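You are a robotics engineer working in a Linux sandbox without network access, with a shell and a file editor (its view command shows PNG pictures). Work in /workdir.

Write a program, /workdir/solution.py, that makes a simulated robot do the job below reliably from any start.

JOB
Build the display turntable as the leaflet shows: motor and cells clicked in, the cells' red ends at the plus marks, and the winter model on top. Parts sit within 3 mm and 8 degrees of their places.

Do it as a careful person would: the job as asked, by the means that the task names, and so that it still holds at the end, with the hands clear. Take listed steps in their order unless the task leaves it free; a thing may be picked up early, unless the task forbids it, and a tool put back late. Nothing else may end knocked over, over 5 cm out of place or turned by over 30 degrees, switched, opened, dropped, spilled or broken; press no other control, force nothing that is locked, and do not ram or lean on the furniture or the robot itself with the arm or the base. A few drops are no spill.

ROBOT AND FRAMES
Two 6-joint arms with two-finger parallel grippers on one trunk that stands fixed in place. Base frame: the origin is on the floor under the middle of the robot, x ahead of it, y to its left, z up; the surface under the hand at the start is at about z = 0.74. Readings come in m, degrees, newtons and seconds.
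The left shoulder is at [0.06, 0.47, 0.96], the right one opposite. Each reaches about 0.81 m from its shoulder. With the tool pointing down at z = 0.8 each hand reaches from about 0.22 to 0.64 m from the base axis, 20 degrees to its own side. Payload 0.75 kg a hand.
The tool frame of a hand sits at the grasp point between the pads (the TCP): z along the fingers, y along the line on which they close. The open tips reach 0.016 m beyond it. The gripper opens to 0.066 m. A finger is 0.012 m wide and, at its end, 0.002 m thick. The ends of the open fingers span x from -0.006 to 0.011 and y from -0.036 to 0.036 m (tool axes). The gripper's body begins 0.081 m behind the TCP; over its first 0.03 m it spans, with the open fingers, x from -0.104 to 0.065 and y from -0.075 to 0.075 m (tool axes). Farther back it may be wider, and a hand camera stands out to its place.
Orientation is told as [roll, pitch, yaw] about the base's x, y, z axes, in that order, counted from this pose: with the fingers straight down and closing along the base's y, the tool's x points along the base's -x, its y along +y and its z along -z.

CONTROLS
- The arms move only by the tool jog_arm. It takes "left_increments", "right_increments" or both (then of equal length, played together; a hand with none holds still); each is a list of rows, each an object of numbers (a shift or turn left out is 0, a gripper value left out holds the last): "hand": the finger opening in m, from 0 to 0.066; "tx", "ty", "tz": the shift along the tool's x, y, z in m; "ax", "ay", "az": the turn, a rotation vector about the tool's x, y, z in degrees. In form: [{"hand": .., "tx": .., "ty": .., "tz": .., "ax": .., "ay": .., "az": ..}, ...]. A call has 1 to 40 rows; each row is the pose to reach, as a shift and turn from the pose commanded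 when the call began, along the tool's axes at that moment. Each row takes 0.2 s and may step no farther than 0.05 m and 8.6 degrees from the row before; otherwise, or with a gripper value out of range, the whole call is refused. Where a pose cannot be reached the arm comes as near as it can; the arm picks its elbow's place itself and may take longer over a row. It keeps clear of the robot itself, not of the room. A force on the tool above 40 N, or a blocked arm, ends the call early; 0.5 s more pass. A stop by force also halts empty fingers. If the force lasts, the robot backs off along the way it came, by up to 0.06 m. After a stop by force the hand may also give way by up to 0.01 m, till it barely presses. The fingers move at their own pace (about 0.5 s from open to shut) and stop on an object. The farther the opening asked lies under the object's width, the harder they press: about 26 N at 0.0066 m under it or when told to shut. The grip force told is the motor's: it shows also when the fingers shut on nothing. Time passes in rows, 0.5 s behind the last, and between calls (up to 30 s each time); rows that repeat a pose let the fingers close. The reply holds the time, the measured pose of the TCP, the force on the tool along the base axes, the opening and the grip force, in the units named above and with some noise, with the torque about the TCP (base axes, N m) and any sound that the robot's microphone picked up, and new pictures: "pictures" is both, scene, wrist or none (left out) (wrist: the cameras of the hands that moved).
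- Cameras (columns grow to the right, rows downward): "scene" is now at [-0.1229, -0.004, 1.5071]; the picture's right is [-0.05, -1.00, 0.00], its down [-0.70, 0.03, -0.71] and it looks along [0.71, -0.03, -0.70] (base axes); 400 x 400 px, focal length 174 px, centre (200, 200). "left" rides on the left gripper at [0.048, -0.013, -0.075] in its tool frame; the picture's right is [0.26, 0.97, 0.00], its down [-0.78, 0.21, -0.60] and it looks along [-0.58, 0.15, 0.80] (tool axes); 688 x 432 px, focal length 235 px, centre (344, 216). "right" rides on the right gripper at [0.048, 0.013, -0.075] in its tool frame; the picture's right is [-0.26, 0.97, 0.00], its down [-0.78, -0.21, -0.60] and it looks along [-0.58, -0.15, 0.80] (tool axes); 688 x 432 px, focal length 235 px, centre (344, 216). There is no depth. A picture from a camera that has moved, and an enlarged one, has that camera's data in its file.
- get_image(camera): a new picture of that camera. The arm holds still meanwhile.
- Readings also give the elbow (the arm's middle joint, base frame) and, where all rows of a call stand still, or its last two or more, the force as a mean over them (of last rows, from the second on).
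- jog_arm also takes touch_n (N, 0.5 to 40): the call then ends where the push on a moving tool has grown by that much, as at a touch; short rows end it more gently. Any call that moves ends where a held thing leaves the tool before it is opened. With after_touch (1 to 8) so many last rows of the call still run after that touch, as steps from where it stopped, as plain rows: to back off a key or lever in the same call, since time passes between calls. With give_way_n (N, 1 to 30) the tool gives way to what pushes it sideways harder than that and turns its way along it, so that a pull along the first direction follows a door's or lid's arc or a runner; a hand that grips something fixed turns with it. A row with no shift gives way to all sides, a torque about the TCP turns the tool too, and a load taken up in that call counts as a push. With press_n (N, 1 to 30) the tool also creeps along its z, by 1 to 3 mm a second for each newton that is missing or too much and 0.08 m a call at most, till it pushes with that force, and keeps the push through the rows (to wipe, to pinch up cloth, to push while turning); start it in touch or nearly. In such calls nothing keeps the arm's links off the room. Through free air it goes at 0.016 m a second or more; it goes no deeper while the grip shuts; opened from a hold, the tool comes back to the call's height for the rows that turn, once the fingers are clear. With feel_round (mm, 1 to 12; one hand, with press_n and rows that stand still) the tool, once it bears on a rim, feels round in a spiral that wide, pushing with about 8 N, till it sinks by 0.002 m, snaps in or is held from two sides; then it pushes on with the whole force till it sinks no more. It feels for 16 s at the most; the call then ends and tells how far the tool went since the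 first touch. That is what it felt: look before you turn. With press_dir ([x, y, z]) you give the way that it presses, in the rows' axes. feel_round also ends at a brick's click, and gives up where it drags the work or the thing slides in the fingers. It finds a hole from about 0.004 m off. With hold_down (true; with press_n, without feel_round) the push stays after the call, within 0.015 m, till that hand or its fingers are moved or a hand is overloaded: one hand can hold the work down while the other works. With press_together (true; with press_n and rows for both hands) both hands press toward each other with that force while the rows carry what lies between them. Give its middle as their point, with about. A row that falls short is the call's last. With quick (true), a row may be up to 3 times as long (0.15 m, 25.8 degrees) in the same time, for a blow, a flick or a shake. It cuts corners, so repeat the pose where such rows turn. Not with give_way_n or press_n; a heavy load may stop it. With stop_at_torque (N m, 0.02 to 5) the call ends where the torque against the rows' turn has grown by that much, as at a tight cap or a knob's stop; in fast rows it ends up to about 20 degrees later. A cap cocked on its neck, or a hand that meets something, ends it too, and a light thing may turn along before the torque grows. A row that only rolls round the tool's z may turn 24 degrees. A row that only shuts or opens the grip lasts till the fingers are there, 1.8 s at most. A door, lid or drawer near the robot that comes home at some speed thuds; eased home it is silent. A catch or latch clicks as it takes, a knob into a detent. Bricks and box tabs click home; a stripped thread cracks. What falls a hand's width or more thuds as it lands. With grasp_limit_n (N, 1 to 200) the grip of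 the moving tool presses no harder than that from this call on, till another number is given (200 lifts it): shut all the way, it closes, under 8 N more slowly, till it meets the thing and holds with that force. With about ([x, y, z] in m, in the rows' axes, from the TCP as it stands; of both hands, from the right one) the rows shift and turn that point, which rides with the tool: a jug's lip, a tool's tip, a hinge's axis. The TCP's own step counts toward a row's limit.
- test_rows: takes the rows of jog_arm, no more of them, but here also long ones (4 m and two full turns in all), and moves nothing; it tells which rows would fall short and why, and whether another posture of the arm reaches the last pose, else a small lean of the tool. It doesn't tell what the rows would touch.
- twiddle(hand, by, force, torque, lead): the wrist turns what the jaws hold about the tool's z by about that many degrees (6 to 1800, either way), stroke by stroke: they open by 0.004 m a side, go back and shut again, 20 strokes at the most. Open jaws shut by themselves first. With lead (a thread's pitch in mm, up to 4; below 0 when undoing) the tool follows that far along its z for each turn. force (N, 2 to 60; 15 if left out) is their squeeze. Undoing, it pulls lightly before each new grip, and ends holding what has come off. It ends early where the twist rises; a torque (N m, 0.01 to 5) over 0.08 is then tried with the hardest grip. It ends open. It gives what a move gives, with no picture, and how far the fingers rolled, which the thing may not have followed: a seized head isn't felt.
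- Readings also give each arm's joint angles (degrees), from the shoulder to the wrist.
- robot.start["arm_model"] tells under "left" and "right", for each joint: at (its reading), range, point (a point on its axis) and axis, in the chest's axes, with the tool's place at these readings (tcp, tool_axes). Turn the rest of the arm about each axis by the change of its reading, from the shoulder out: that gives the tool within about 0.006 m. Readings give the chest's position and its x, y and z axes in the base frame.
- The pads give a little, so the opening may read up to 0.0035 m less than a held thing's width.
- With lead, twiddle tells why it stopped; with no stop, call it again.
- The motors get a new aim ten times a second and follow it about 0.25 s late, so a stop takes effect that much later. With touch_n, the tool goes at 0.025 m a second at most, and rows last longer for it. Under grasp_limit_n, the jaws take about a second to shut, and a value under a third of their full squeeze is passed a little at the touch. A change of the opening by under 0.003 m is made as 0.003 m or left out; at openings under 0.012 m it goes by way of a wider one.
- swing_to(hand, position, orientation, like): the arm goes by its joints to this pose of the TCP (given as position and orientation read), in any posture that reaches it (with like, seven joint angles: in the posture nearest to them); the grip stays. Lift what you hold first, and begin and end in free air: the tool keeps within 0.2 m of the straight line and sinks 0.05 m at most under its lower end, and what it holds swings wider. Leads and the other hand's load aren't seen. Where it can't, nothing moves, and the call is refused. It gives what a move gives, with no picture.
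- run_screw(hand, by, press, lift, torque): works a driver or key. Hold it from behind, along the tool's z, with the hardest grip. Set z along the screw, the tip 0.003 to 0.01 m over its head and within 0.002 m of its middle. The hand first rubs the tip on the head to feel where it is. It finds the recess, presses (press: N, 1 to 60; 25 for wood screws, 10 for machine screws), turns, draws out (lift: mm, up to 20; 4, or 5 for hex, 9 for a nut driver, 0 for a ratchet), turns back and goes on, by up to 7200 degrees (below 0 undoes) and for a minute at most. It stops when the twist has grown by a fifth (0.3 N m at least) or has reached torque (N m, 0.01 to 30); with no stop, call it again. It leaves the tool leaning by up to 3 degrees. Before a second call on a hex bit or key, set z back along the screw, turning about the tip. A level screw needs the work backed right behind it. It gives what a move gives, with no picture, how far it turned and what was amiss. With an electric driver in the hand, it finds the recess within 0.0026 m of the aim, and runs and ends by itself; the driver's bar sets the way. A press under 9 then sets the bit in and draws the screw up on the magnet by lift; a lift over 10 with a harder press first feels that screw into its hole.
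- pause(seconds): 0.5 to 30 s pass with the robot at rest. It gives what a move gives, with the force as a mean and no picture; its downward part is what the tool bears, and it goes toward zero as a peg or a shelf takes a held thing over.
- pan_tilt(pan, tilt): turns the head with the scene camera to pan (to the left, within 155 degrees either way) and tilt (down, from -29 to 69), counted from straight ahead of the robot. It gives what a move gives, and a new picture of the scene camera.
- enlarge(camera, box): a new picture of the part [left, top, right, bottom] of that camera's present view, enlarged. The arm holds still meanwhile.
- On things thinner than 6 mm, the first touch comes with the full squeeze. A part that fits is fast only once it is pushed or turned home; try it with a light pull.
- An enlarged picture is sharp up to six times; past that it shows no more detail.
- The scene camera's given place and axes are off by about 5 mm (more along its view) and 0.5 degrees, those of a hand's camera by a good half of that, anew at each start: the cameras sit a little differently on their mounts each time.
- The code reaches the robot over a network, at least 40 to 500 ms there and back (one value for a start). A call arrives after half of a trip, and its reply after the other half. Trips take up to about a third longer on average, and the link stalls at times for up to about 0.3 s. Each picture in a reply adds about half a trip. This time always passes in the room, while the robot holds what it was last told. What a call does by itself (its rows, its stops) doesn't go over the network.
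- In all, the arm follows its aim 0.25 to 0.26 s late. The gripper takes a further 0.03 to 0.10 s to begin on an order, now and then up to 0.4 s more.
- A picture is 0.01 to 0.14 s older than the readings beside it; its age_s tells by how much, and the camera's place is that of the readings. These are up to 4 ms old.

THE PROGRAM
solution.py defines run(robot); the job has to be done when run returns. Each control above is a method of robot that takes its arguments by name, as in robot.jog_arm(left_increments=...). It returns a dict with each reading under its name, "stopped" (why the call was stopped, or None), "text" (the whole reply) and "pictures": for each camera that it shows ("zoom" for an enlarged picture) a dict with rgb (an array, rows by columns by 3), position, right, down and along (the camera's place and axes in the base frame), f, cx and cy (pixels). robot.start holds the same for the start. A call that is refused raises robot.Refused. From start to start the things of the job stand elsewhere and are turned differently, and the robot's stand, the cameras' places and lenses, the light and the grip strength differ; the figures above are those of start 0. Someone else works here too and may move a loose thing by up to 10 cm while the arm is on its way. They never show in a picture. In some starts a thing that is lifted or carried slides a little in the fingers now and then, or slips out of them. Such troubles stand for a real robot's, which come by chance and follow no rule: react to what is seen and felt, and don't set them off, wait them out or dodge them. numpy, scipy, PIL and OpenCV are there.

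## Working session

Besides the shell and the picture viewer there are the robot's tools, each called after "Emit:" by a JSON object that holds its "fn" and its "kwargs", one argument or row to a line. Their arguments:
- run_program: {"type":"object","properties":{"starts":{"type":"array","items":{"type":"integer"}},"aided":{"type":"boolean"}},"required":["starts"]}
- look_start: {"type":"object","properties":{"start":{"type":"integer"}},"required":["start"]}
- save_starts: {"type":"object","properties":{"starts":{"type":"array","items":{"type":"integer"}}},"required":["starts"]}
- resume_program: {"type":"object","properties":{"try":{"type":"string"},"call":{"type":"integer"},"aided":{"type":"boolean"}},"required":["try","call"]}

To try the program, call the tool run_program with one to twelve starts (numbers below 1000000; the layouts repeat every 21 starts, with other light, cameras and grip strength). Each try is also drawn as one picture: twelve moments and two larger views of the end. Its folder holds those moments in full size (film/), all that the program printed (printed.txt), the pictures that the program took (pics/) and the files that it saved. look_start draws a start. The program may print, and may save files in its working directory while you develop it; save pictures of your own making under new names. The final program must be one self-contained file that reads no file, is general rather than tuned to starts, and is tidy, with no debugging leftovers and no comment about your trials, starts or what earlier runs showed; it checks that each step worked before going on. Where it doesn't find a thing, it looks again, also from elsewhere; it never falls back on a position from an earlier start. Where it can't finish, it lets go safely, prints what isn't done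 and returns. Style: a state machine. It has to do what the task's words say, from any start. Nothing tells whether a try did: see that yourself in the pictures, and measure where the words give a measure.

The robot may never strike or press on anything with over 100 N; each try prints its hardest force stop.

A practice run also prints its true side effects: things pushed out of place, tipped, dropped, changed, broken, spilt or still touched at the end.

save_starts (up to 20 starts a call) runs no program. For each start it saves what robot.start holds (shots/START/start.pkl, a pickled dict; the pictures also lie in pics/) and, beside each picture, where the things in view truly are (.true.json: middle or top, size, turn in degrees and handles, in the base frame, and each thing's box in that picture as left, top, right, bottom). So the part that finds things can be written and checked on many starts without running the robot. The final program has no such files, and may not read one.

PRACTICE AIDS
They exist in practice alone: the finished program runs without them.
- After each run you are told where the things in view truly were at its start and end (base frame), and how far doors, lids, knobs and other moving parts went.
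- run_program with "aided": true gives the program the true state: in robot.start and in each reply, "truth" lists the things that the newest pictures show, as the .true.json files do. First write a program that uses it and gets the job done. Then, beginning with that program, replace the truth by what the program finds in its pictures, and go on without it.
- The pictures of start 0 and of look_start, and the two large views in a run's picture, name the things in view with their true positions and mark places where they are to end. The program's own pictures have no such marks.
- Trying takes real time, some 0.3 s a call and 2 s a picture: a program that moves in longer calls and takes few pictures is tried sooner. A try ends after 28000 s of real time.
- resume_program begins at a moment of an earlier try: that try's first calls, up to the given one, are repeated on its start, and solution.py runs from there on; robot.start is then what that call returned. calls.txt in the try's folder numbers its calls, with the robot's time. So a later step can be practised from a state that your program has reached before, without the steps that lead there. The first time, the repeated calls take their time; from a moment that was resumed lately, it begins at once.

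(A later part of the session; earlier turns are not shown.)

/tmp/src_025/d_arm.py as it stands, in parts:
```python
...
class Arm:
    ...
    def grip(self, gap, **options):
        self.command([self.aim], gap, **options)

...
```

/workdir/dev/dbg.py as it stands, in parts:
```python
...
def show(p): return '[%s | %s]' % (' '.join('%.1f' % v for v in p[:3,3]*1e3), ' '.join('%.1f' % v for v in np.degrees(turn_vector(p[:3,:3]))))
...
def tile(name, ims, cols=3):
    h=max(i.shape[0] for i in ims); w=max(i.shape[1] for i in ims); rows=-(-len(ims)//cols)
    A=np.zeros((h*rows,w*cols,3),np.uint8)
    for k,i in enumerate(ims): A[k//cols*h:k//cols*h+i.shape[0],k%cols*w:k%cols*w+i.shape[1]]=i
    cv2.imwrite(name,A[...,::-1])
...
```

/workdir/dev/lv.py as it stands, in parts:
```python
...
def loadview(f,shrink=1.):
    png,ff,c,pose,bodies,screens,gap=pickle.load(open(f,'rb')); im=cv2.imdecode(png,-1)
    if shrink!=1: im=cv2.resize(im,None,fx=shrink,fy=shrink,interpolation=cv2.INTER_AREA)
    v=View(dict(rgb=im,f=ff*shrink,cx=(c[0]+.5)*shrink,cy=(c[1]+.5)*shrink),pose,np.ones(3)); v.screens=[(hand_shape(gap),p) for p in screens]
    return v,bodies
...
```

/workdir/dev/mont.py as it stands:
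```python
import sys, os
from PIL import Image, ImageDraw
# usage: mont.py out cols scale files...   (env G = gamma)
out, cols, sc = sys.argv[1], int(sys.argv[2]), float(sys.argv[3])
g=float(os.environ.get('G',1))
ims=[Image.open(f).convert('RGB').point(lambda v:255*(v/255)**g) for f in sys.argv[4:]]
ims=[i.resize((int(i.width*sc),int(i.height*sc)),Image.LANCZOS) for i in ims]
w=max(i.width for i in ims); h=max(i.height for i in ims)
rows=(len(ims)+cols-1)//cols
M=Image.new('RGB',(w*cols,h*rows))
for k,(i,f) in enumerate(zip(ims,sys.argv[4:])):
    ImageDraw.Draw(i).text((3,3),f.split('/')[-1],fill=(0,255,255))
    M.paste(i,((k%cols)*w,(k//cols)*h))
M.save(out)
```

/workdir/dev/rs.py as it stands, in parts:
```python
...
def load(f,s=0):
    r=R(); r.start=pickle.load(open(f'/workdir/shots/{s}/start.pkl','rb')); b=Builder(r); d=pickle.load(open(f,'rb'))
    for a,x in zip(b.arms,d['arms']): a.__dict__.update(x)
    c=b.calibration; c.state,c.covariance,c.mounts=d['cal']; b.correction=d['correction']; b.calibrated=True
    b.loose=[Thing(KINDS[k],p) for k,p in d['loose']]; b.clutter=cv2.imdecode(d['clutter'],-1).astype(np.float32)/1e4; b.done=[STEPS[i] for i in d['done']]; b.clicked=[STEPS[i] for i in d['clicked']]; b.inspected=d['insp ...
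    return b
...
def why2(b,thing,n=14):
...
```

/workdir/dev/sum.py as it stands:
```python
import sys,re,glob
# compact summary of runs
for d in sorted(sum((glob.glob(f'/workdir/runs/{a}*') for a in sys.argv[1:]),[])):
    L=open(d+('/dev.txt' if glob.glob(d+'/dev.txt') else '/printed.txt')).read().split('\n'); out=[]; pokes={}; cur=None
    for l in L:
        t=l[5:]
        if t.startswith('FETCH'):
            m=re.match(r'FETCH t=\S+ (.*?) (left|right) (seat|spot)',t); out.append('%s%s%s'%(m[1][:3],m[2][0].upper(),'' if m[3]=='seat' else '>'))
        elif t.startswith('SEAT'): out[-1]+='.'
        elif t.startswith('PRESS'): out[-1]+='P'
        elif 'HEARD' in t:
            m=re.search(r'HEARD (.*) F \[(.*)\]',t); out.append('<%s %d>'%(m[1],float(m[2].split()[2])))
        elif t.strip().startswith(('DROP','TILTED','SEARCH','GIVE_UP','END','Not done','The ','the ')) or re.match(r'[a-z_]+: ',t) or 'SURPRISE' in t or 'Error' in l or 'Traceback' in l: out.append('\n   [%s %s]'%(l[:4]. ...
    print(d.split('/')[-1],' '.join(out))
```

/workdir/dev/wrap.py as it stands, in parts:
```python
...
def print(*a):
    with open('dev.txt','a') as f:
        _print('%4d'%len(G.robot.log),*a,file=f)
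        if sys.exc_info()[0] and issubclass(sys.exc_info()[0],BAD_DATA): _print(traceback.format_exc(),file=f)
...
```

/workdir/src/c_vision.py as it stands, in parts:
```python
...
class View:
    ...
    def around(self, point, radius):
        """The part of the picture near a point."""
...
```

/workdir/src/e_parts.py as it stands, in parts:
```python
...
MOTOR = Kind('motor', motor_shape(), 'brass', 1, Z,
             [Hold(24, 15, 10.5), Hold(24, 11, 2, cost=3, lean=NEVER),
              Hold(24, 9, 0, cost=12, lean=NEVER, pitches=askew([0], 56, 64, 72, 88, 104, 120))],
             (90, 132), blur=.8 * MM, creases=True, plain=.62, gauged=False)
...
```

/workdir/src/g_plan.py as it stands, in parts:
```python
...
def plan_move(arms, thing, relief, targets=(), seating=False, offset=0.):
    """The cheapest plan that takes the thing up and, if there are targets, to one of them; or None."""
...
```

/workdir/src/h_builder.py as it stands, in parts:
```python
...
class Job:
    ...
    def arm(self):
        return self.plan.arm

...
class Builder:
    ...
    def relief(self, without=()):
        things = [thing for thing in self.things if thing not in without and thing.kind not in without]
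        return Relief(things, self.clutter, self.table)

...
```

Emit:
{"fn": "run_program", "kwargs": {
  "starts": [114,301,307,308,302,303,305,306,309,310],
  "aided": true
}}

```text
start 114: the program ran to its end; ended at 487 s after 251 calls; force stops 0; side effects: none; picture: runs/026_start114/film.png
truly, at the start (base frame, m): turntable base middle [0.574, -0.04, 0.768], turned -91.0 degrees; small gear middle [0.411, -0.062, 0.746], turned -25.0 degrees; large gear middle [0.658, 0.12, 0.746], turned -146.0 degrees; orange roller middle [0.544, 0.127, 0.749], turned 27.0 degrees; orange roller middle [0.478, 0.165, 0.749], turned -165.0 degrees; orange roller middle [0.443, 0.051, 0.749], turned 84.0 degrees; turntable platter middle [0.566, -0.266, 0.758], turned -168.0 degrees; mounted winter model middle [0.422, -0.463, 0.766], turned -26.0 degrees; small motor middle [0.332, 0.001, 0.752], turned 61.0 degrees; green cell middle [0.456, 0.211, 0.747], turned 5.0 degrees; green cell middle [0.336, 0.064, 0.747], turned -30.0 degrees; cell rest middle [0.496, 0.285, 0.745], turned -90.0 degrees; roller rest middle [0.606, 0.285, 0.744], turned -90.0 degrees
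truly, at the end (base frame, m): turntable base middle [0.287, 0.037, 0.768], turned -148.0 degrees; small gear middle [0.263, -0.089, 0.746], turned -26.0 degrees; large gear middle [0.658, 0.12, 0.746], turned -146.0 degrees; orange roller middle [0.544, 0.127, 0.749], turned 27.0 degrees; orange roller middle [0.478, 0.165, 0.749], turned -165.0 degrees; turntable platter middle [0.566, -0.266, 0.758], turned -168.0 degrees; mounted winter model middle [0.422, -0.463, 0.766], turned -26.0 degrees; small motor middle [0.354, 0.037, 0.76], turned 121.0 degrees; green cell middle [0.456, 0.211, 0.747], turned 5.0 degrees; green cell middle [0.343, 0.215, 0.747], turned -44.0 degrees; model tool chest middle [0.221, 0.69, 0.748], turned -80.0 degrees; turret shell middle [0.306, 0.708, 0.752], turned -84.0 degrees; cell rest middle [0.496, 0.285, 0.745], turned -90.0 degrees; model gun middle [0.388, 0.787, 0.746], turned -87.0 degrees

start 301: the program ran to its end; ended at 384 s after 209 calls; force stops 1, the hardest at 42 N; side effects: none; picture: runs/026_start301/film.png
truly, at the start (base frame, m): turntable base middle [0.375, -0.073, 0.768], turned 96.0 degrees; small gear middle [0.512, -0.105, 0.746], turned -170.0 degrees; large gear middle [0.659, 0.179, 0.746], turned 0.0 degrees; orange roller middle [0.544, -0.047, 0.749], turned 174.0 degrees; orange roller middle [0.434, 0.162, 0.749], turned -68.0 degrees; turntable platter middle [0.59, -0.264, 0.758], turned -178.0 degrees; mounted winter model middle [0.567, -0.473, 0.766], turned 3.0 degrees; small motor middle [0.58, 0.157, 0.752], turned -82.0 degrees; green cell middle [0.398, 0.402, 0.747], turned -147.0 degrees; green cell middle [0.443, 0.277, 0.747], turned -105.0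 degrees; cell rest middle [0.511, 0.291, 0.745], turned -76.0 degrees; roller rest middle [0.606, 0.285, 0.744], turned -90.0 degrees
truly, at the end (base frame, m): turntable base middle [0.337, 0.036, 0.768], turned 101.0 degrees; small gear middle [0.512, -0.105, 0.746], turned -170.0 degrees; large gear middle [0.659, 0.179, 0.746], turned 0.0 degrees; turntable platter middle [0.59, -0.264, 0.758], turned -178.0 degrees; mounted winter model middle [0.567, -0.473, 0.766], turned 3.0 degrees; small motor middle [0.314, -0.026, 0.76], turned 175.0 degrees; model tool chest middle [0.221, 0.69, 0.748], turned -80.0 degrees; turret shell middle [0.306, 0.708, 0.752], turned -84.0 degrees; cell rest middle [0.511, 0.291, 0.745], turned -76.0 degrees

start 307: the program ran to its end; ended at 324 s after 169 calls; force stops 0; side effects: none; picture: runs/026_start307/film.png
truly, at the start (base frame, m): turntable base middle [0.518, -0.046, 0.768], turned -174.0 degrees; small gear middle [0.706, 0.359, 0.746], turned -45.0 degrees; large gear middle [0.369, 0.223, 0.746], turned -136.0 degrees; orange roller middle [0.653, -0.056, 0.749], turned 29.0 degrees; orange roller middle [0.457, 0.177, 0.749], turned 144.0 degrees; orange roller middle [0.321, 0.006, 0.749], turned 12.0 degrees; turntable platter middle [0.585, -0.264, 0.758], turned -85.0 degrees; mounted winter model middle [0.56, -0.461, 0.766], turned 179.0 degrees; small motor middle [0.451, 0.111, 0.752], turned -3.0 degrees; green cell middle [0.557, 0.231, 0.747], turned -36.0 degrees; green cell middle [0.587, 0.14, 0.747], turned 124.0 degrees; cell rest middle [0.496, 0.285, 0.745], turned -90.0 degrees; roller rest middle [0.606, 0.285, 0.744], turned -90.0 degrees
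truly, at the end (base frame, m): turntable base middle [0.335, 0.036, 0.768], turned 158.0 degrees; large gear middle [0.369, 0.223, 0.746], turned -136.0 degrees; orange roller middle [0.653, -0.056, 0.749], turned 29.0 degrees; orange roller middle [0.256, -0.071, 0.749], turned 60.0 degrees; turntable platter middle [0.585, -0.264, 0.758], turned -85.0 degrees; mounted winter model middle [0.56, -0.461, 0.766], turned 179.0 degrees; small motor middle [0.375, -0.017, 0.76], turned 20.0 degrees; green cell middle [0.587, 0.14, 0.747], turned 124.0 degrees; model tool chest middle [0.221, 0.69, 0.748], turned -80.0 degrees; turret shell middle [0.306, 0.708, 0.752], turned -84.0 degrees; cell rest middle [0.496, 0.285, 0.745], turned -90.0 degrees; model gun middle [0.388, 0.787, 0.746], turned -87.0 degrees

start 308: the program ran to its end; ended at 320 s after 195 calls; force stops 0; side effects: none; picture: runs/026_start308/film.png
truly, at the start (base frame, m): turntable base middle [0.579, -0.025, 0.768], turned 178.0 degrees; small gear middle [0.363, 0.205, 0.746], turned -149.0 degrees; large gear middle [0.443, 0.132, 0.746], turned -148.0 degrees; orange roller middle [0.592, 0.108, 0.749], turned -19.0 degrees; orange roller middle [0.451, -0.066, 0.749], turned 131.0 degrees; orange roller middle [0.731, 0.292, 0.749], turned 130.0 degrees; turntable platter middle [0.482, -0.276, 0.758], turned -176.0 degrees; mounted winter model middle [0.706, -0.356, 0.766], turned -12.0 degrees; small motor middle [0.545, 0.171, 0.752], turned -85.0 degrees; green cell middle [0.362, 0.316, 0.747], turned 8.0 degrees; green cell middle [0.554, 0.262, 0.747], turned 86.0 degrees; cell rest middle [0.496, 0.285, 0.745], turned -90.0 degrees; roller rest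 middle [0.606, 0.285, 0.744], turned -90.0 degrees
truly, at the end (base frame, m): turntable base middle [0.341, 0.042, 0.768], turned 165.0 degrees; small gear middle [0.363, 0.205, 0.746], turned -149.0 degrees; large gear middle [0.441, 0.179, 0.746], turned -148.0 degrees; orange roller middle [0.592, 0.108, 0.749], turned -19.0 degrees; turntable platter middle [0.482, -0.276, 0.758], turned -176.0 degrees; mounted winter model middle [0.706, -0.356, 0.766], turned -12.0 degrees; small motor middle [0.387, -0.007, 0.76], turned -85.0 degrees; model tool chest middle [0.221, 0.69, 0.748], turned -80.0 degrees; turret shell middle [0.306, 0.708, 0.752], turned -84.0 degrees; cell rest middle [0.496, 0.285, 0.745], turned -90.0 degrees; model gun middle [0.388, 0.787, 0.746], turned -87.0 degrees

start 302: the program ran to its end; ended at 257 s after 114 calls; force stops 0; side effects: none; picture: runs/026_start302/film.png
truly, at the start (base frame, m): turntable base middle [0.545, -0.035, 0.768], turned -173.0 degrees; small gear middle [0.463, 0.206, 0.746], turned -141.0 degrees; large gear middle [0.63, 0.136, 0.746], turned 149.0 degrees; orange roller middle [0.733, 0.31, 0.749], turned -149.0 degrees; orange roller middle [0.529, 0.1, 0.749], turned 165.0 degrees; orange roller middle [0.656, 0.413, 0.749], turned 57.0 degrees; turntable platter middle [0.528, -0.269, 0.758], turned -16.0 degrees; mounted winter model middle [0.593, -0.45, 0.766], turned 76.0 degrees; small motor middle [0.472, 0.109, 0.752], turned 1.0 degrees; green cell middle [0.396, 0.232, 0.747], turned -31.0 degrees; cell rest middle [0.546, 0.285, 0.745], turned -90.0 degrees
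truly, at the end (base frame, m): turntable base middle [0.333, 0.023, 0.768], turned 150.0 degrees; large gear middle [0.63, 0.136, 0.746], turned 149.0 degrees; turntable platter middle [0.528, -0.269, 0.758], turned -16.0 degrees; mounted winter model middle [0.593, -0.45, 0.766], turned 76.0 degrees; small motor middle [0.365, -0.035, 0.76], turned -29.0 degrees; model tool chest middle [0.271, 0.69, 0.748], turned -80.0 degrees; turret shell middle [0.356, 0.708, 0.752], turned -84.0 degrees

start 303: the program ran to its end; ended at 541 s after 315 calls; force stops 0; side effects: none; picture: runs/026_start303/film.png
truly, at the start (base frame, m): turntable base middle [0.574, -0.04, 0.768], turned -91.0 degrees; small gear middle [0.411, -0.062, 0.746], turned -25.0 degrees; large gear middle [0.658, 0.12, 0.746], turned -146.0 degrees; orange roller middle [0.544, 0.127, 0.749], turned 27.0 degrees; orange roller middle [0.478, 0.165, 0.749], turned -165.0 degrees; orange roller middle [0.443, 0.051, 0.749], turned 84.0 degrees; turntable platter middle [0.566, -0.266, 0.758], turned -168.0 degrees; mounted winter model middle [0.422, -0.463, 0.766], turned -26.0 degrees; small motor middle [0.332, 0.001, 0.752], turned 61.0 degrees; green cell middle [0.456, 0.211, 0.747], turned 5.0 degrees; green cell middle [0.336, 0.064, 0.747], turned -30.0 degrees; cell rest middle [0.496, 0.285, 0.745], turned -90.0 degrees; roller rest middle [0.606, 0.285, 0.744], turned -90.0 degrees
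truly, at the end (base frame, m): turntable base middle [0.402, 0.03, 0.768], turned -111.0 degrees; small gear middle [0.262, -0.088, 0.746], turned -11.0 degrees; large gear middle [0.658, 0.12, 0.746], turned -146.0 degrees; orange roller middle [0.478, 0.165, 0.749], turned -165.0 degrees; orange roller middle [0.422, 0.16, 0.749], turned 136.0 degrees; turntable platter middle [0.566, -0.266, 0.758], turned -168.0 degrees; mounted winter model middle [0.422, -0.463, 0.766], turned -26.0 degrees; small motor middle [0.27, 0.079, 0.752], turned 49.0 degrees; green cell middle [0.456, 0.211, 0.747], turned 5.0 degrees; green cell middle [0.351, 0.215, 0.747], turned -44.0 degrees; model tool chest middle [0.221, 0.69, 0.748], turned -80.0 degrees; turret shell middle [0.306, 0.708, 0.752], turned -84.0 degrees; model aerial middle [0.466, 0.63, 0.776], turned -90.0 degrees; cell rest middle [0.496, 0.285, 0.745], turned -90.0 degrees; model gun middle [0.388, 0.787, 0.746], turned -87.0 degrees

start 305: the program ran to its end; ended at 611 s after 266 calls; force stops 0; side effects: none; picture: runs/026_start305/film.png
truly, at the start (base frame, m): turntable base middle [0.388, -0.035, 0.768], turned -178.0 degrees; small gear middle [0.565, 0.391, 0.746], turned -43.0 degrees; large gear middle [0.603, 0.113, 0.746], turned -93.0 degrees; orange roller middle [0.723, 0.268, 0.749], turned -85.0 degrees; orange roller middle [0.629, 0.036, 0.749], turned 85.0 degrees; turntable platter middle [0.481, -0.272, 0.758], turned 8.0 degrees; mounted winter model middle [0.532, -0.466, 0.766], turned 38.0 degrees; small motor middle [0.493, 0.179, 0.752], turned -148.0 degrees; green cell middle [0.412, 0.345, 0.747], turned -144.0 degrees; green cell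 middle [0.347, 0.184, 0.747], turned -21.0 degrees; cell rest middle [0.496, 0.285, 0.745], turned -90.0 degrees; roller rest middle [0.606, 0.285, 0.744], turned -90.0 degrees
truly, at the end (base frame, m): turntable base middle [0.345, 0.035, 0.768], turned -177.0 degrees; small gear middle [0.565, 0.391, 0.746], turned -43.0 degrees; large gear middle [0.603, 0.113, 0.746], turned -93.0 degrees; orange roller middle [0.52, 0.075, 0.749], turned -148.0 degrees; turntable platter middle [0.481, -0.272, 0.758], turned 8.0 degrees; mounted winter model middle [0.532, -0.466, 0.766], turned 38.0 degrees; small motor middle [0.39, 0.018, 0.76], turned -143.0 degrees; green cell middle [0.412, 0.345, 0.747], turned -144.0 degrees; green cell middle [0.347, 0.184, 0.747], turned -21.0 degrees; model fuel can middle [0.291, 0.62, 0.751], turned -75.0 degrees; model tool chest middle [0.221, 0.69, 0.748], turned -80.0 degrees; turret shell middle [0.306, 0.708, 0.752], turned -84.0 degrees; cell rest middle [0.496, 0.285, 0.745], turned -90.0 degrees; model gun middle [0.388, 0.787, 0.746], turned -87.0 degrees

start 306: the program ran to its end; ended at 984 s after 329 calls; force stops 0; side effects: none; picture: runs/026_start306/film.png
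truly, at the start (base frame, m): turntable base middle [0.384, -0.024, 0.768], turned -129.0 degrees; small gear middle [0.56, -0.015, 0.746], turned 26.0 degrees; large gear middle [0.75, 0.394, 0.746], turned -27.0 degrees; orange roller middle [0.565, 0.037, 0.749], turned -135.0 degrees; orange roller middle [0.629, 0.45, 0.749], turned 99.0 degrees; orange roller middle [0.68, 0.239, 0.749], turned -29.0 degrees; turntable platter middle [0.518, -0.267, 0.758], turned -88.0 degrees; mounted winter model middle [0.532, -0.442, 0.766], turned -60.0 degrees; small motor middle [0.409, 0.145, 0.752], turned 22.0 degrees; cell rest middle [0.496, 0.285, 0.745], turned -90.0 degrees; roller rest middle [0.606, 0.285, 0.744], turned -90.0 degrees; model fuel can middle [0.291, 0.62, 0.751], turned -75.0 degrees; model aerial middle [0.466, 0.63, 0.776], turned -90.0 degrees; model fuel can middle [0.221, 0.62, 0.751], turned -105.0 degrees
truly, at the end (base frame, m): turntable base middle [0.339, 0.036, 0.768], turned -125.0 degrees; small gear middle [0.56, -0.015, 0.746], turned 26.0 degrees; large gear middle [0.75, 0.394, 0.746], turned -27.0 degrees; orange roller middle [0.629, 0.45, 0.749], turned 99.0 degrees; orange roller middle [0.68, 0.239, 0.749], turned -29.0 degrees; turntable platter middle [0.518, -0.267, 0.758], turned -88.0 degrees; mounted winter model middle [0.532, -0.442, 0.766], turned -60.0 degrees; green cell middle [0.584, 0.174, 0.747], turned 57.0 degrees; model fuel can middle [0.291, 0.62, 0.751], turned -75.0 degrees; model fuel can middle [0.221, 0.62, 0.751], turned -105.0 degrees; model tool chest middle [0.221, 0.69, 0.748], turned -80.0 degrees; turret shell middle [0.306, 0.708, 0.752], turned -84.0 degrees; cell rest middle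 [0.496, 0.285, 0.745], turned -90.0 degrees; model gun middle [0.388, 0.787, 0.746], turned -87.0 degrees

start 309: the program ran to its end; ended at 381 s after 171 calls; force stops 0; side effects: none; picture: runs/026_start309/film.png
truly, at the start (base frame, m): turntable base middle [0.569, -0.038, 0.768], turned 168.0 degrees; small gear middle [0.416, 0.152, 0.746], turned 9.0 degrees; large gear middle [0.512, 0.156, 0.746], turned 150.0 degrees; orange roller middle [0.389, 0.212, 0.749], turned -114.0 degrees; orange roller middle [0.426, -0.082, 0.749], turned 15.0 degrees; orange roller middle [0.582, 0.166, 0.749], turned 142.0 degrees; turntable platter middle [0.421, -0.261, 0.758], turned -91.0 degrees; mounted winter model middle [0.586, -0.502, 0.766], turned 179.0 degrees; small motor middle [0.394, 0.089, 0.752], turned -82.0 degrees; green cell middle [0.685, 0.288, 0.747], turned 155.0 degrees; green cell middle [0.679, 0.194, 0.747], turned -178.0 degrees; cell rest middle [0.496, 0.285, 0.745], turned -90.0 degrees
truly, at the end (base frame, m): turntable base middle [0.346, 0.038, 0.768], turned 101.0 degrees; small gear middle [0.416, 0.152, 0.746], turned 9.0 degrees; large gear middle [0.512, 0.156, 0.746], turned 150.0 degrees; turntable platter middle [0.421, -0.261, 0.758], turned -91.0 degrees; mounted winter model middle [0.586, -0.502, 0.766], turned 179.0 degrees; small motor middle [0.323, -0.025, 0.76], turned -83.0 degrees; model tool chest middle [0.221, 0.69, 0.748], turned -80.0 degrees; turret shell middle [0.306, 0.708, 0.752], turned -84.0 degrees; cell rest middle [0.496, 0.285, 0.745], turned -90.0 degrees; model gun middle [0.388, 0.787, 0.746], turned -87.0 degrees

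start 310: the program ran to its end; ended at 377 s after 200 calls; force stops 0; side effects: none; picture: runs/026_start310/film.png
truly, at the start (base frame, m): turntable base middle [0.576, -0.02, 0.768], turned 94.0 degrees; small gear middle [0.438, 0.123, 0.746], turned 70.0 degrees; large gear middle [0.568, 0.171, 0.746], turned 8.0 degrees; orange roller middle [0.561, 0.238, 0.749], turned 82.0 degrees; orange roller middle [0.452, 0.4, 0.749], turned -88.0 degrees; orange roller middle [0.724, 0.353, 0.749], turned -90.0 degrees; turntable platter middle [0.48, -0.295, 0.758], turned -140.0 degrees; mounted winter model middle [0.436, -0.512, 0.766], turned -144.0 degrees; small motor middle [0.38, 0.063, 0.752], turned -4.0 degrees; green cell middle [0.556, 0.329, 0.747], turned 43.0 degrees; green cell middle [0.387, 0.219, 0.747], turned -36.0 degrees; cell rest middle [0.496, 0.285, 0.745], turned -90.0 degrees; roller rest middle [0.606, 0.285, 0.744], turned -90.0 degrees
truly, at the end (base frame, m): turntable base middle [0.337, 0.037, 0.768], turned 52.0 degrees; small gear middle [0.464, 0.176, 0.746], turned 84.0 degrees; large gear middle [0.568, 0.171, 0.746], turned 8.0 degrees; turntable platter middle [0.48, -0.295, 0.758], turned -140.0 degrees; mounted winter model middle [0.436, -0.512, 0.766], turned -144.0 degrees; small motor middle [0.275, 0.013, 0.76], turned -65.0 degrees; green cell middle [0.387, 0.219, 0.747], turned -36.0 degrees; model fuel can middle [0.291, 0.62, 0.751], turned -75.0 degrees; model tool chest middle [0.221, 0.69, 0.748], turned -80.0 degrees; turret shell middle [0.306, 0.708, 0.752], turned -84.0 degrees; cell rest middle [0.496, 0.285, 0.745], turned -90.0 degrees; model gun middle [0.388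, 0.787, 0.746], turned -87.0 degrees
```

```bash
cd /workdir; cat > dev/s.sh <<'E'
python3 dev/sum.py "$@" | grep -v '^ *\[[0-9]* [a-z_]*: test drop\] *$' | cut -c1-170 | awk '{k=$0; sub(/^ *\[[0-9]+ /,"",k); sub(/ t=.*/,"",k); c[k]++; if($0 ~ /^0/){delete c}; if(c[k]<=2)print}'
E
sh dev/s.sh 026
```

```text
026_start114 
   [22 base right 0.98 640 mm[-1.53 1.41 0.08] deg[0.0 -0.1 120.1] SURPRISE] celL> rolL> smaR> motL> 
   [145 DROP motor at [282.88 108.09 789.86]] 
   [145 set_down: test drop] motL> basR> motL. <snap 19> 
   [250 END by cap] 
   [251 END done 1 real 446]
026_start301 basR> motL 
   [98 DROP motor at [452.67  74.86 824.08]] 
   [98 carry: test drop] motL. <snap 19> 
   [148 seat: the left arm did not arrive: stopped in row 4 (left hand): the held thing left the tool; the commanded p] motRP 
   [208 END by cap] 
   [208 The motor is in its seat, but was not heard to click.] 
   [209 END done 1 real 372]
026_start302 basR> motL. <snap 20> 
   [111 END by cap] 
   [114 END done 1 real 226]
026_start303 celL> rolL> smaR> motL> 
   [144 DROP motor at [314.59  37.19 786.21]] 
   [159 TILTED [('small motor', [0.27, 0.079, 0.752], 90)]] basR> motL> 
   [197 fetch: the motor is not where it was seen] 
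   [211 TILTED [('small motor', [0.27, 0.079, 0.752], 90)]] 
   [211 SEARCH t=336/347] motL> 
   [215 choose: the motor cannot be taken where it lies] 
   [225 TILTED [('small motor', [0.27, 0.079, 0.752], 90)]] 
   [225 SEARCH t=364/381] 
   [227 choose: the motor cannot be taken where it lies] 
   [315 GIVE_UP t=538/595] 
   [315 Not done: motor, cell, cell, large gear, small gear, roller, roller, roller, platter, model] 
   [315 END done 0 real 595]
026_start305 basR> motL 
   [94 DROP motor at [412.24  25.77 807.44]] 
   [111 TILTED [('small motor', [0.39, 0.018, 0.76], 90)]] 
   [111 SEARCH t=211/232] motL> 
   [115 fetch: the motor is not where it was seen] 
   [130 TILTED [('small motor', [0.39, 0.018, 0.76], 90)]] motL> 
   [132 choose: the motor cannot be taken where it lies] 
   [142 TILTED [('small motor', [0.39, 0.018, 0.76], 90)]] motL> 
   [144 choose: the motor cannot be taken where it lies] 
   [154 TILTED [('small motor', [0.39, 0.018, 0.76], 90)]] motL 
   [156 fetch: the motor is not where it was seen] 
   [244 TILTED [('small motor', [0.39, 0.018, 0.76], 90)]] motL> motL> motL> 
   [260 fetch: a place is out of the left arm's reach] 
   [260 GIVE_UP t=599/715] 
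   [260 Not done: motor, cell, cell, large gear, small gear, roller, roller, roller, platter, model] 
   [266 END done 0 real 721]
026_start306 basR> motL 
   [91 DROP motor at [400.23 137.98 807.28]] 
   [106 TILTED [('small motor', [0.37, 0.171, 0.752], 132)]] 
   [106 SEARCH t=237/248] 
   [121 choose: the motor cannot be taken where it lies] 
   [130 TILTED [('small motor', [0.37, 0.171, 0.752], 132)]] 
   [130 SEARCH t=325/343] 
   [143 choose: the motor cannot be taken where it lies] 
   [262 fetch: the motor is not where it was seen] 
   [301 grasp: the motor is not where it was seen] 
   [329 GIVE_UP t=977/966] 
   [329 Not done: motor, cell, cell, large gear, small gear, roller, roller, roller, platter, model] 
   [329 END done 0 real 966]
026_start307 rolR> motL> 
   [87 DROP motor at [468.7  131.62 773.08]] 
   [87 set_down: test drop] basR> motL. <snap 23> 
   [167 END by cap] 
   [169 END done 1 real 308]
026_start308 larL> rolR> basR> motL 
   [147 DROP motor at [479.57 106.44 803.05]] 
   [147 carry: test drop] motL. <snap 18> 
   [192 END by cap] 
   [195 END done 1 real 305]
026_start309 rolR> motL> 
   [87 DROP motor at [321.76 198.45 764.1 ]] 
   [87 set_down: test drop] basR> motL. <snap 18> 
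   [169 END by cap] 
   [171 END done 1 real 346]
026_start310 smaL> motL> 
   [79 DROP motor at [310.14 199.52 759.98]] 
   [83 set_down: the motor is not in the fingers] 
   [85 set_down: the motor is not in the fingers] 
   [87 set_down: the motor is not in the fingers] motL> basR> motL. <snap 18> 
   [199 END by cap] 
   [200 END done 1 real 400]
```

```bash
cd /workdir; awk '$1>=143 && $1<=200' runs/026_start301/dev.txt | cut -c1-210 | head -24; echo; awk '$1>=195 && $1<=216' runs/026_start303/dev.txt | cut -c1-200; awk '$1>=106 && $1<=122' runs/026_start306/dev.txt | cut -c1-200;  awk '$1>=111 && $1<=133' runs/026_start305/dev.txt | cut -c1-200
```

```text
 144     sink mm[0.10 -0.70 -1.34] deg[0.1 -0.1 0.2] F [ 0.4  1.4 11.7] | 0.2,-0.3,7.4/0 0.2,-0.5,6.0/7 0.0,-0.1,4.6/8 -0.3,0.9,3.0/8 0.0,1.4,1.6/9 -0.0,1.4,1.6/9 -0.5,1.7,0.8/11 -0.1,0.9,-0.0/8 0.1,0.6,-0.4/10
 145       HEARD snap F [-1.1  1.4 19.1]
 145     press 22 dz -1.5 F [-1.1  1.4 19.1] [19] 
 148 seat: the left arm did not arrive: stopped in row 4 (left hand): the held thing left the tool; the commanded pose is now the measured one
 148 RECOVER t=295/292
 154 SURVEY t=303/297
 164     platter 0.98 model 0.99 large gear 0.97 cell 0.92 cell 0.92 roller 0.96 roller 0.93 roller 0.92 small gear 0.86 motor 0.75
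 164 FETCH t=308/318 motor right seat cost 0.2 pitch 0 [313.6 -27.0 748.3 | -0.0 -0.0 0.0]
 166     loose motor 0.63 0.65 0.69 mm[-0.40 0.88 0.02] deg[-0.0 0.0 -0.0] z 8.0 tilt 0
 167     base right 0.94 542 mm[0.13 0.55 0.19] deg[-0.1 -0.0 -0.1] 
 168     sits motor True 0.65 mm[-0.19 0.34 -0.14] deg[0.1 0.0 3.6]
 168 PRESS t=326/328
 169     base right 0.95 535 mm[-0.02 0.10 0.09] deg[-0.1 0.0 -0.1] 
 176     sink mm[0.06 0.15 -0.47] deg[0.1 0.3 0.0] F [-4.5 -9.  13.1] | 0.3,-1.3,9.0/1 -0.5,-0.5,5.1/1 -0.2,0.3,2.0/1 -0.2,0.2,-0.5/4 -0.1,0.2,-0.5/10 0.1,0.1,-0.5/13
 178     press 27 dz -0.1 F [ 0.3  2.9 27.9] [22, 27] 
 180     base right 0.94 291 mm[-0.04 -0.06 -0.02] deg[-0.1 -0.0 -0.1] 
 187     sink mm[0.38 0.23 -0.34] deg[0.4 0.1 -0.1] F [-4.2 -6.3 11.7] | 0.2,-0.2,10.1/1 -0.4,-1.1,5.3/1 -0.3,-0.4,2.7/1 0.1,0.1,0.2/1 0.3,0.1,-0.3/8 0.4,0.2,-0.3/11
 190     press 36 dz -0.2 F [-1.3 -2.6 36.7] [21, 27, 36] 
 192     base right 0.95 286 mm[-0.11 0.06 -0.05] deg[0.0 0.0 -0.1] 
 199     sink mm[-0.64 -1.89 -0.12] deg[-0.5 0.6 0.0] F [-1.7 -4.4 16.9] | 0.3,-1.0,11.2/2 0.0,-0.9,7.6/1 -0.7,-2.1,2.8/2 -1.0,-2.1,-0.0/3 -0.8,-2.0,-0.1/9 -0.6,-1.9,-0.1/16

 195     base left 0.98 591 mm[-0.14 -0.07 0.09] deg[-0.1 -0.0 -0.1] 
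 195 FETCH t=319/320 motor left spot [0.51 0.19 0.74] cost 12.4 pitch -88 [585.9 238.7 752.4 | 77.3 63.7 -77.3]
 197     loose motor 0.25 0.25 0.29 0.36 0.30 0.29 0.24 0.25 0.29 0.17 0.31 0.32 mm[0.00 0.00 0.00] deg[0.0 0.0 0.0] z 11.5 tilt 90
 197 fetch: the motor is not where it was seen
 197 RECOVER t=327/327
 201 SURVEY t=332/330
 211     TILTED [('small motor', [0.27, 0.079, 0.752], 90)]
 211     platter 1.00 model 0.96 large gear 0.93 cell 1.00 cell 0.93 roller 0.95 roller 0.91 roller 0.85 small gear 0.83
 211 SEARCH t=336/347
 213 FETCH t=351/358 motor left spot [0.29 0.14 0.74] cost 21.4 pitch 64 [294.5 60.5 752.9 | -107.8 33.1 107.8]
 215     loose motor 0.20 0.21 0.37 0.17 0.28 0.28 0.21 0.22 0.37 0.78 0.82 0.80 mm[-34.85 24.81 0.01] deg[-0.0 0.0 173.6] z 12.0 tilt 90
 215 choose: the motor cannot be taken where it lies
 215 RECOVER t=357/364
 215 SURVEY t=357/364
 106     TILTED [('small motor', [0.37, 0.171, 0.752], 132)]
 106     platter 0.96 model 0.85 large gear 0.92 cell 1.00 cell 0.92 roller 0.91 roller 0.78 roller 0.72 small gear 0.93
 106 SEARCH t=237/248
 121 choose: the motor cannot be taken where it lies
 121 RECOVER t=318/320
 121 SURVEY t=318/320
 111     TILTED [('small motor', [0.39, 0.018, 0.76], 90)]
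 111     platter 1.00 model 0.89 large gear 0.93 cell 1.00 cell 0.94 roller 0.83 roller 0.81 roller 0.80 small gear 0.88
 111 SEARCH t=211/232
 113 FETCH t=227/253 motor left spot [0.49 0.38 0.74] cost 12.6 pitch 120 [596.9 338.7 761.2 | -163.0 5.2 72.6]
 115     loose motor 0.25 0.29 0.31 0.33 0.34 0.41 0.23 0.29 0.33 0.34 0.36 0.39 mm[0.00 0.00 0.00] deg[0.0 0.0 0.0] z 20.5 tilt 132
 115 fetch: the motor is not where it was seen
 115 RECOVER t=240/262
 120 SURVEY t=246/265
 130     TILTED [('small motor', [0.39, 0.018, 0.76], 90)]
 130     platter 1.00 model 0.89 large gear 0.93 cell 0.92 cell 0.85 roller 0.81 roller 0.80 roller 0.80 small gear 0.90 motor 0.54
 130 FETCH t=250/302 motor left spot [0.46 0.14 0.74] cost 13.1 pitch 120 [408.5 -0.1 769.3 | -154.2 29.3 68.7]
 132     loose motor 0.20 0.21 0.22 0.35 0.43 0.47 0.20 0.21 0.21 0.67 0.74 0.67 mm[-27.87 27.11 -8.53] deg[-44.5 33.7 140.1] z 20.0 tilt 90
 132 choose: the motor cannot be taken where it lies
 132 RECOVER t=277/319
 132 SURVEY t=277/319
```

```bash
cd /workdir/runs; python3 ../dev/mont.py /tmp/m.png 3 0.75 026_start303/o*_197_loosemotor.jpg 026_start303/o*_215_loosemotor.jpg 026_start305/o*_115_loosemotor.jpg 026_start305/o*_132_loosemotor.jpg 026_start306/o*_262_loosemotor.jpg 026_start306/o*_301_loosemotor.jpg
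```

```text
(no output)
```

View /tmp/m.png

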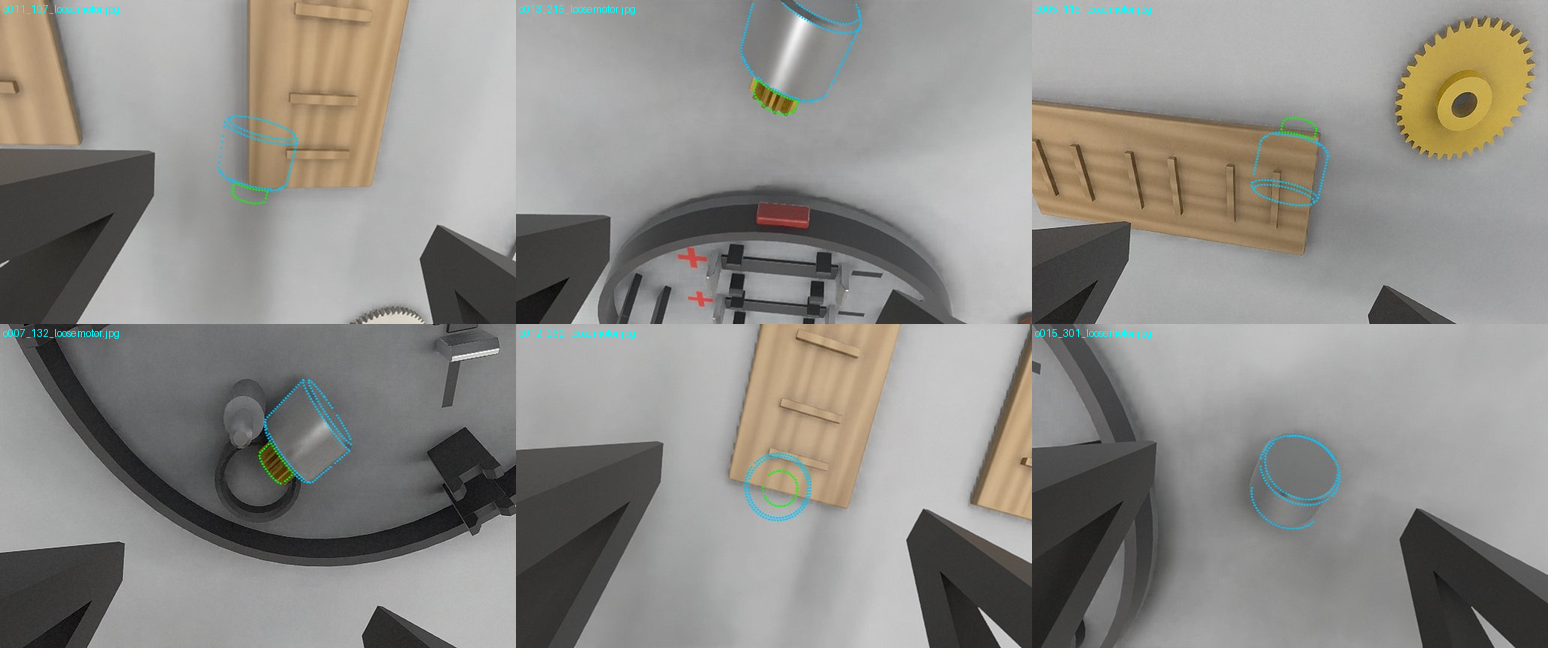

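```bash
cd /workdir; python3 - <<'E'
exec(open('/workdir/dev/rs.py').read())
ims=[]
for f,xy in (('026_start303/v*_211_survey.pkl',(.27,.079)),('026_start305/v*_111_survey.pkl',(.39,.018)),('026_start306/v*_106_survey.pkl',(.37,.171)),('025_start114/v*_405_survey.pkl',(.276,.145))):
    v,_=loadview(glob.glob('runs/'+f)[0]); p=v.around(np.r_[xy,.752],.05); ims.append(cv2.resize(p.image.clip(0,255).astype(np.uint8),(350,350),interpolation=cv2.INTER_CUBIC))
tile('/tmp/m.png',ims,4)
for f in ('026_start303/state215.pkl','026_start305/state132.pkl','026_start306/state121.pkl'):
    b=load('runs/'+f); t=[t for t in b.loose if t.kind is MOTOR][0]; print(f,show(t.pose),'base',show(b.base))
    rel=b.relief(without=[t]); lift=plan_move(b.arms,t,rel); print('lift',lift and (lift.cost,lift.grip.pitch,lift.arm.side)); why2(b,t,4)
L=pickle.load(open('runs/026_start301/log.pkl','rb'))
for n,k,r in L[144:149]: print(n,len(k.get('left_increments',[])),k.get('left_increments',[{}])[-1].get('hand'),r['left_finger_gap'],r['left_position'],r['left_contact_force'],r['stopped'])
E
```

```text
026_start303/state215.pkl [259.6 85.3 752.9 | 31.7 85.9 -31.7] base [401.4 26.5 748.9 | 0.0 0.0 -111.6]
lift None

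026_start305/state132.pkl [380.6 27.0 760.7 | 41.2 83.0 -41.2] base [343.5 32.4 748.7 | 0.0 0.0 -177.5]
lift None

026_start306/state121.pkl [601.2 339.3 752.3 | -121.1 12.4 121.1] base [334.8 34.0 748.3 | 0.0 0.0 -125.9]
lift None
0.403 w24 p44 left room -2.9 [   8.    40.8  106.7  139.3   19.5 -135.3]
0.433 w24 p-56 left room -1.4 [  7.3  40.3 100.3  74.1  15.5 108.8]
0.433 w24 p56 left room -1.4 [  7.2  40.5  98.5  67.5  16.5 -64.5]
0.457 w24 p-64 left room -1.2 [  7.   41.4  93.7  41.8  24.1 140.6]
jog_arm 3 None 0.0222 [0.3173, -0.0248, 0.7727] [-1.1, 1.4, 19.1] None
jog_arm 1 None 0.0222 [0.3172, -0.0249, 0.7728] [-1.0, 1.4, 10.5] None
jog_arm 1 0.0302 0.031 [0.3169, -0.0248, 0.7709] [-2.5, 3.5, 3.3] None
jog_arm 6 None 0.0299 [0.3175, -0.022, 0.7916] [-0.3, 0.2, -0.2] stopped in row 4 (left hand): the held thing left the tool; the commanded pose is now the measured one
pause 0 None 0.0299 [0.3175, -0.022, 0.7916] [-0.1, 0.6, 0.2] None
```

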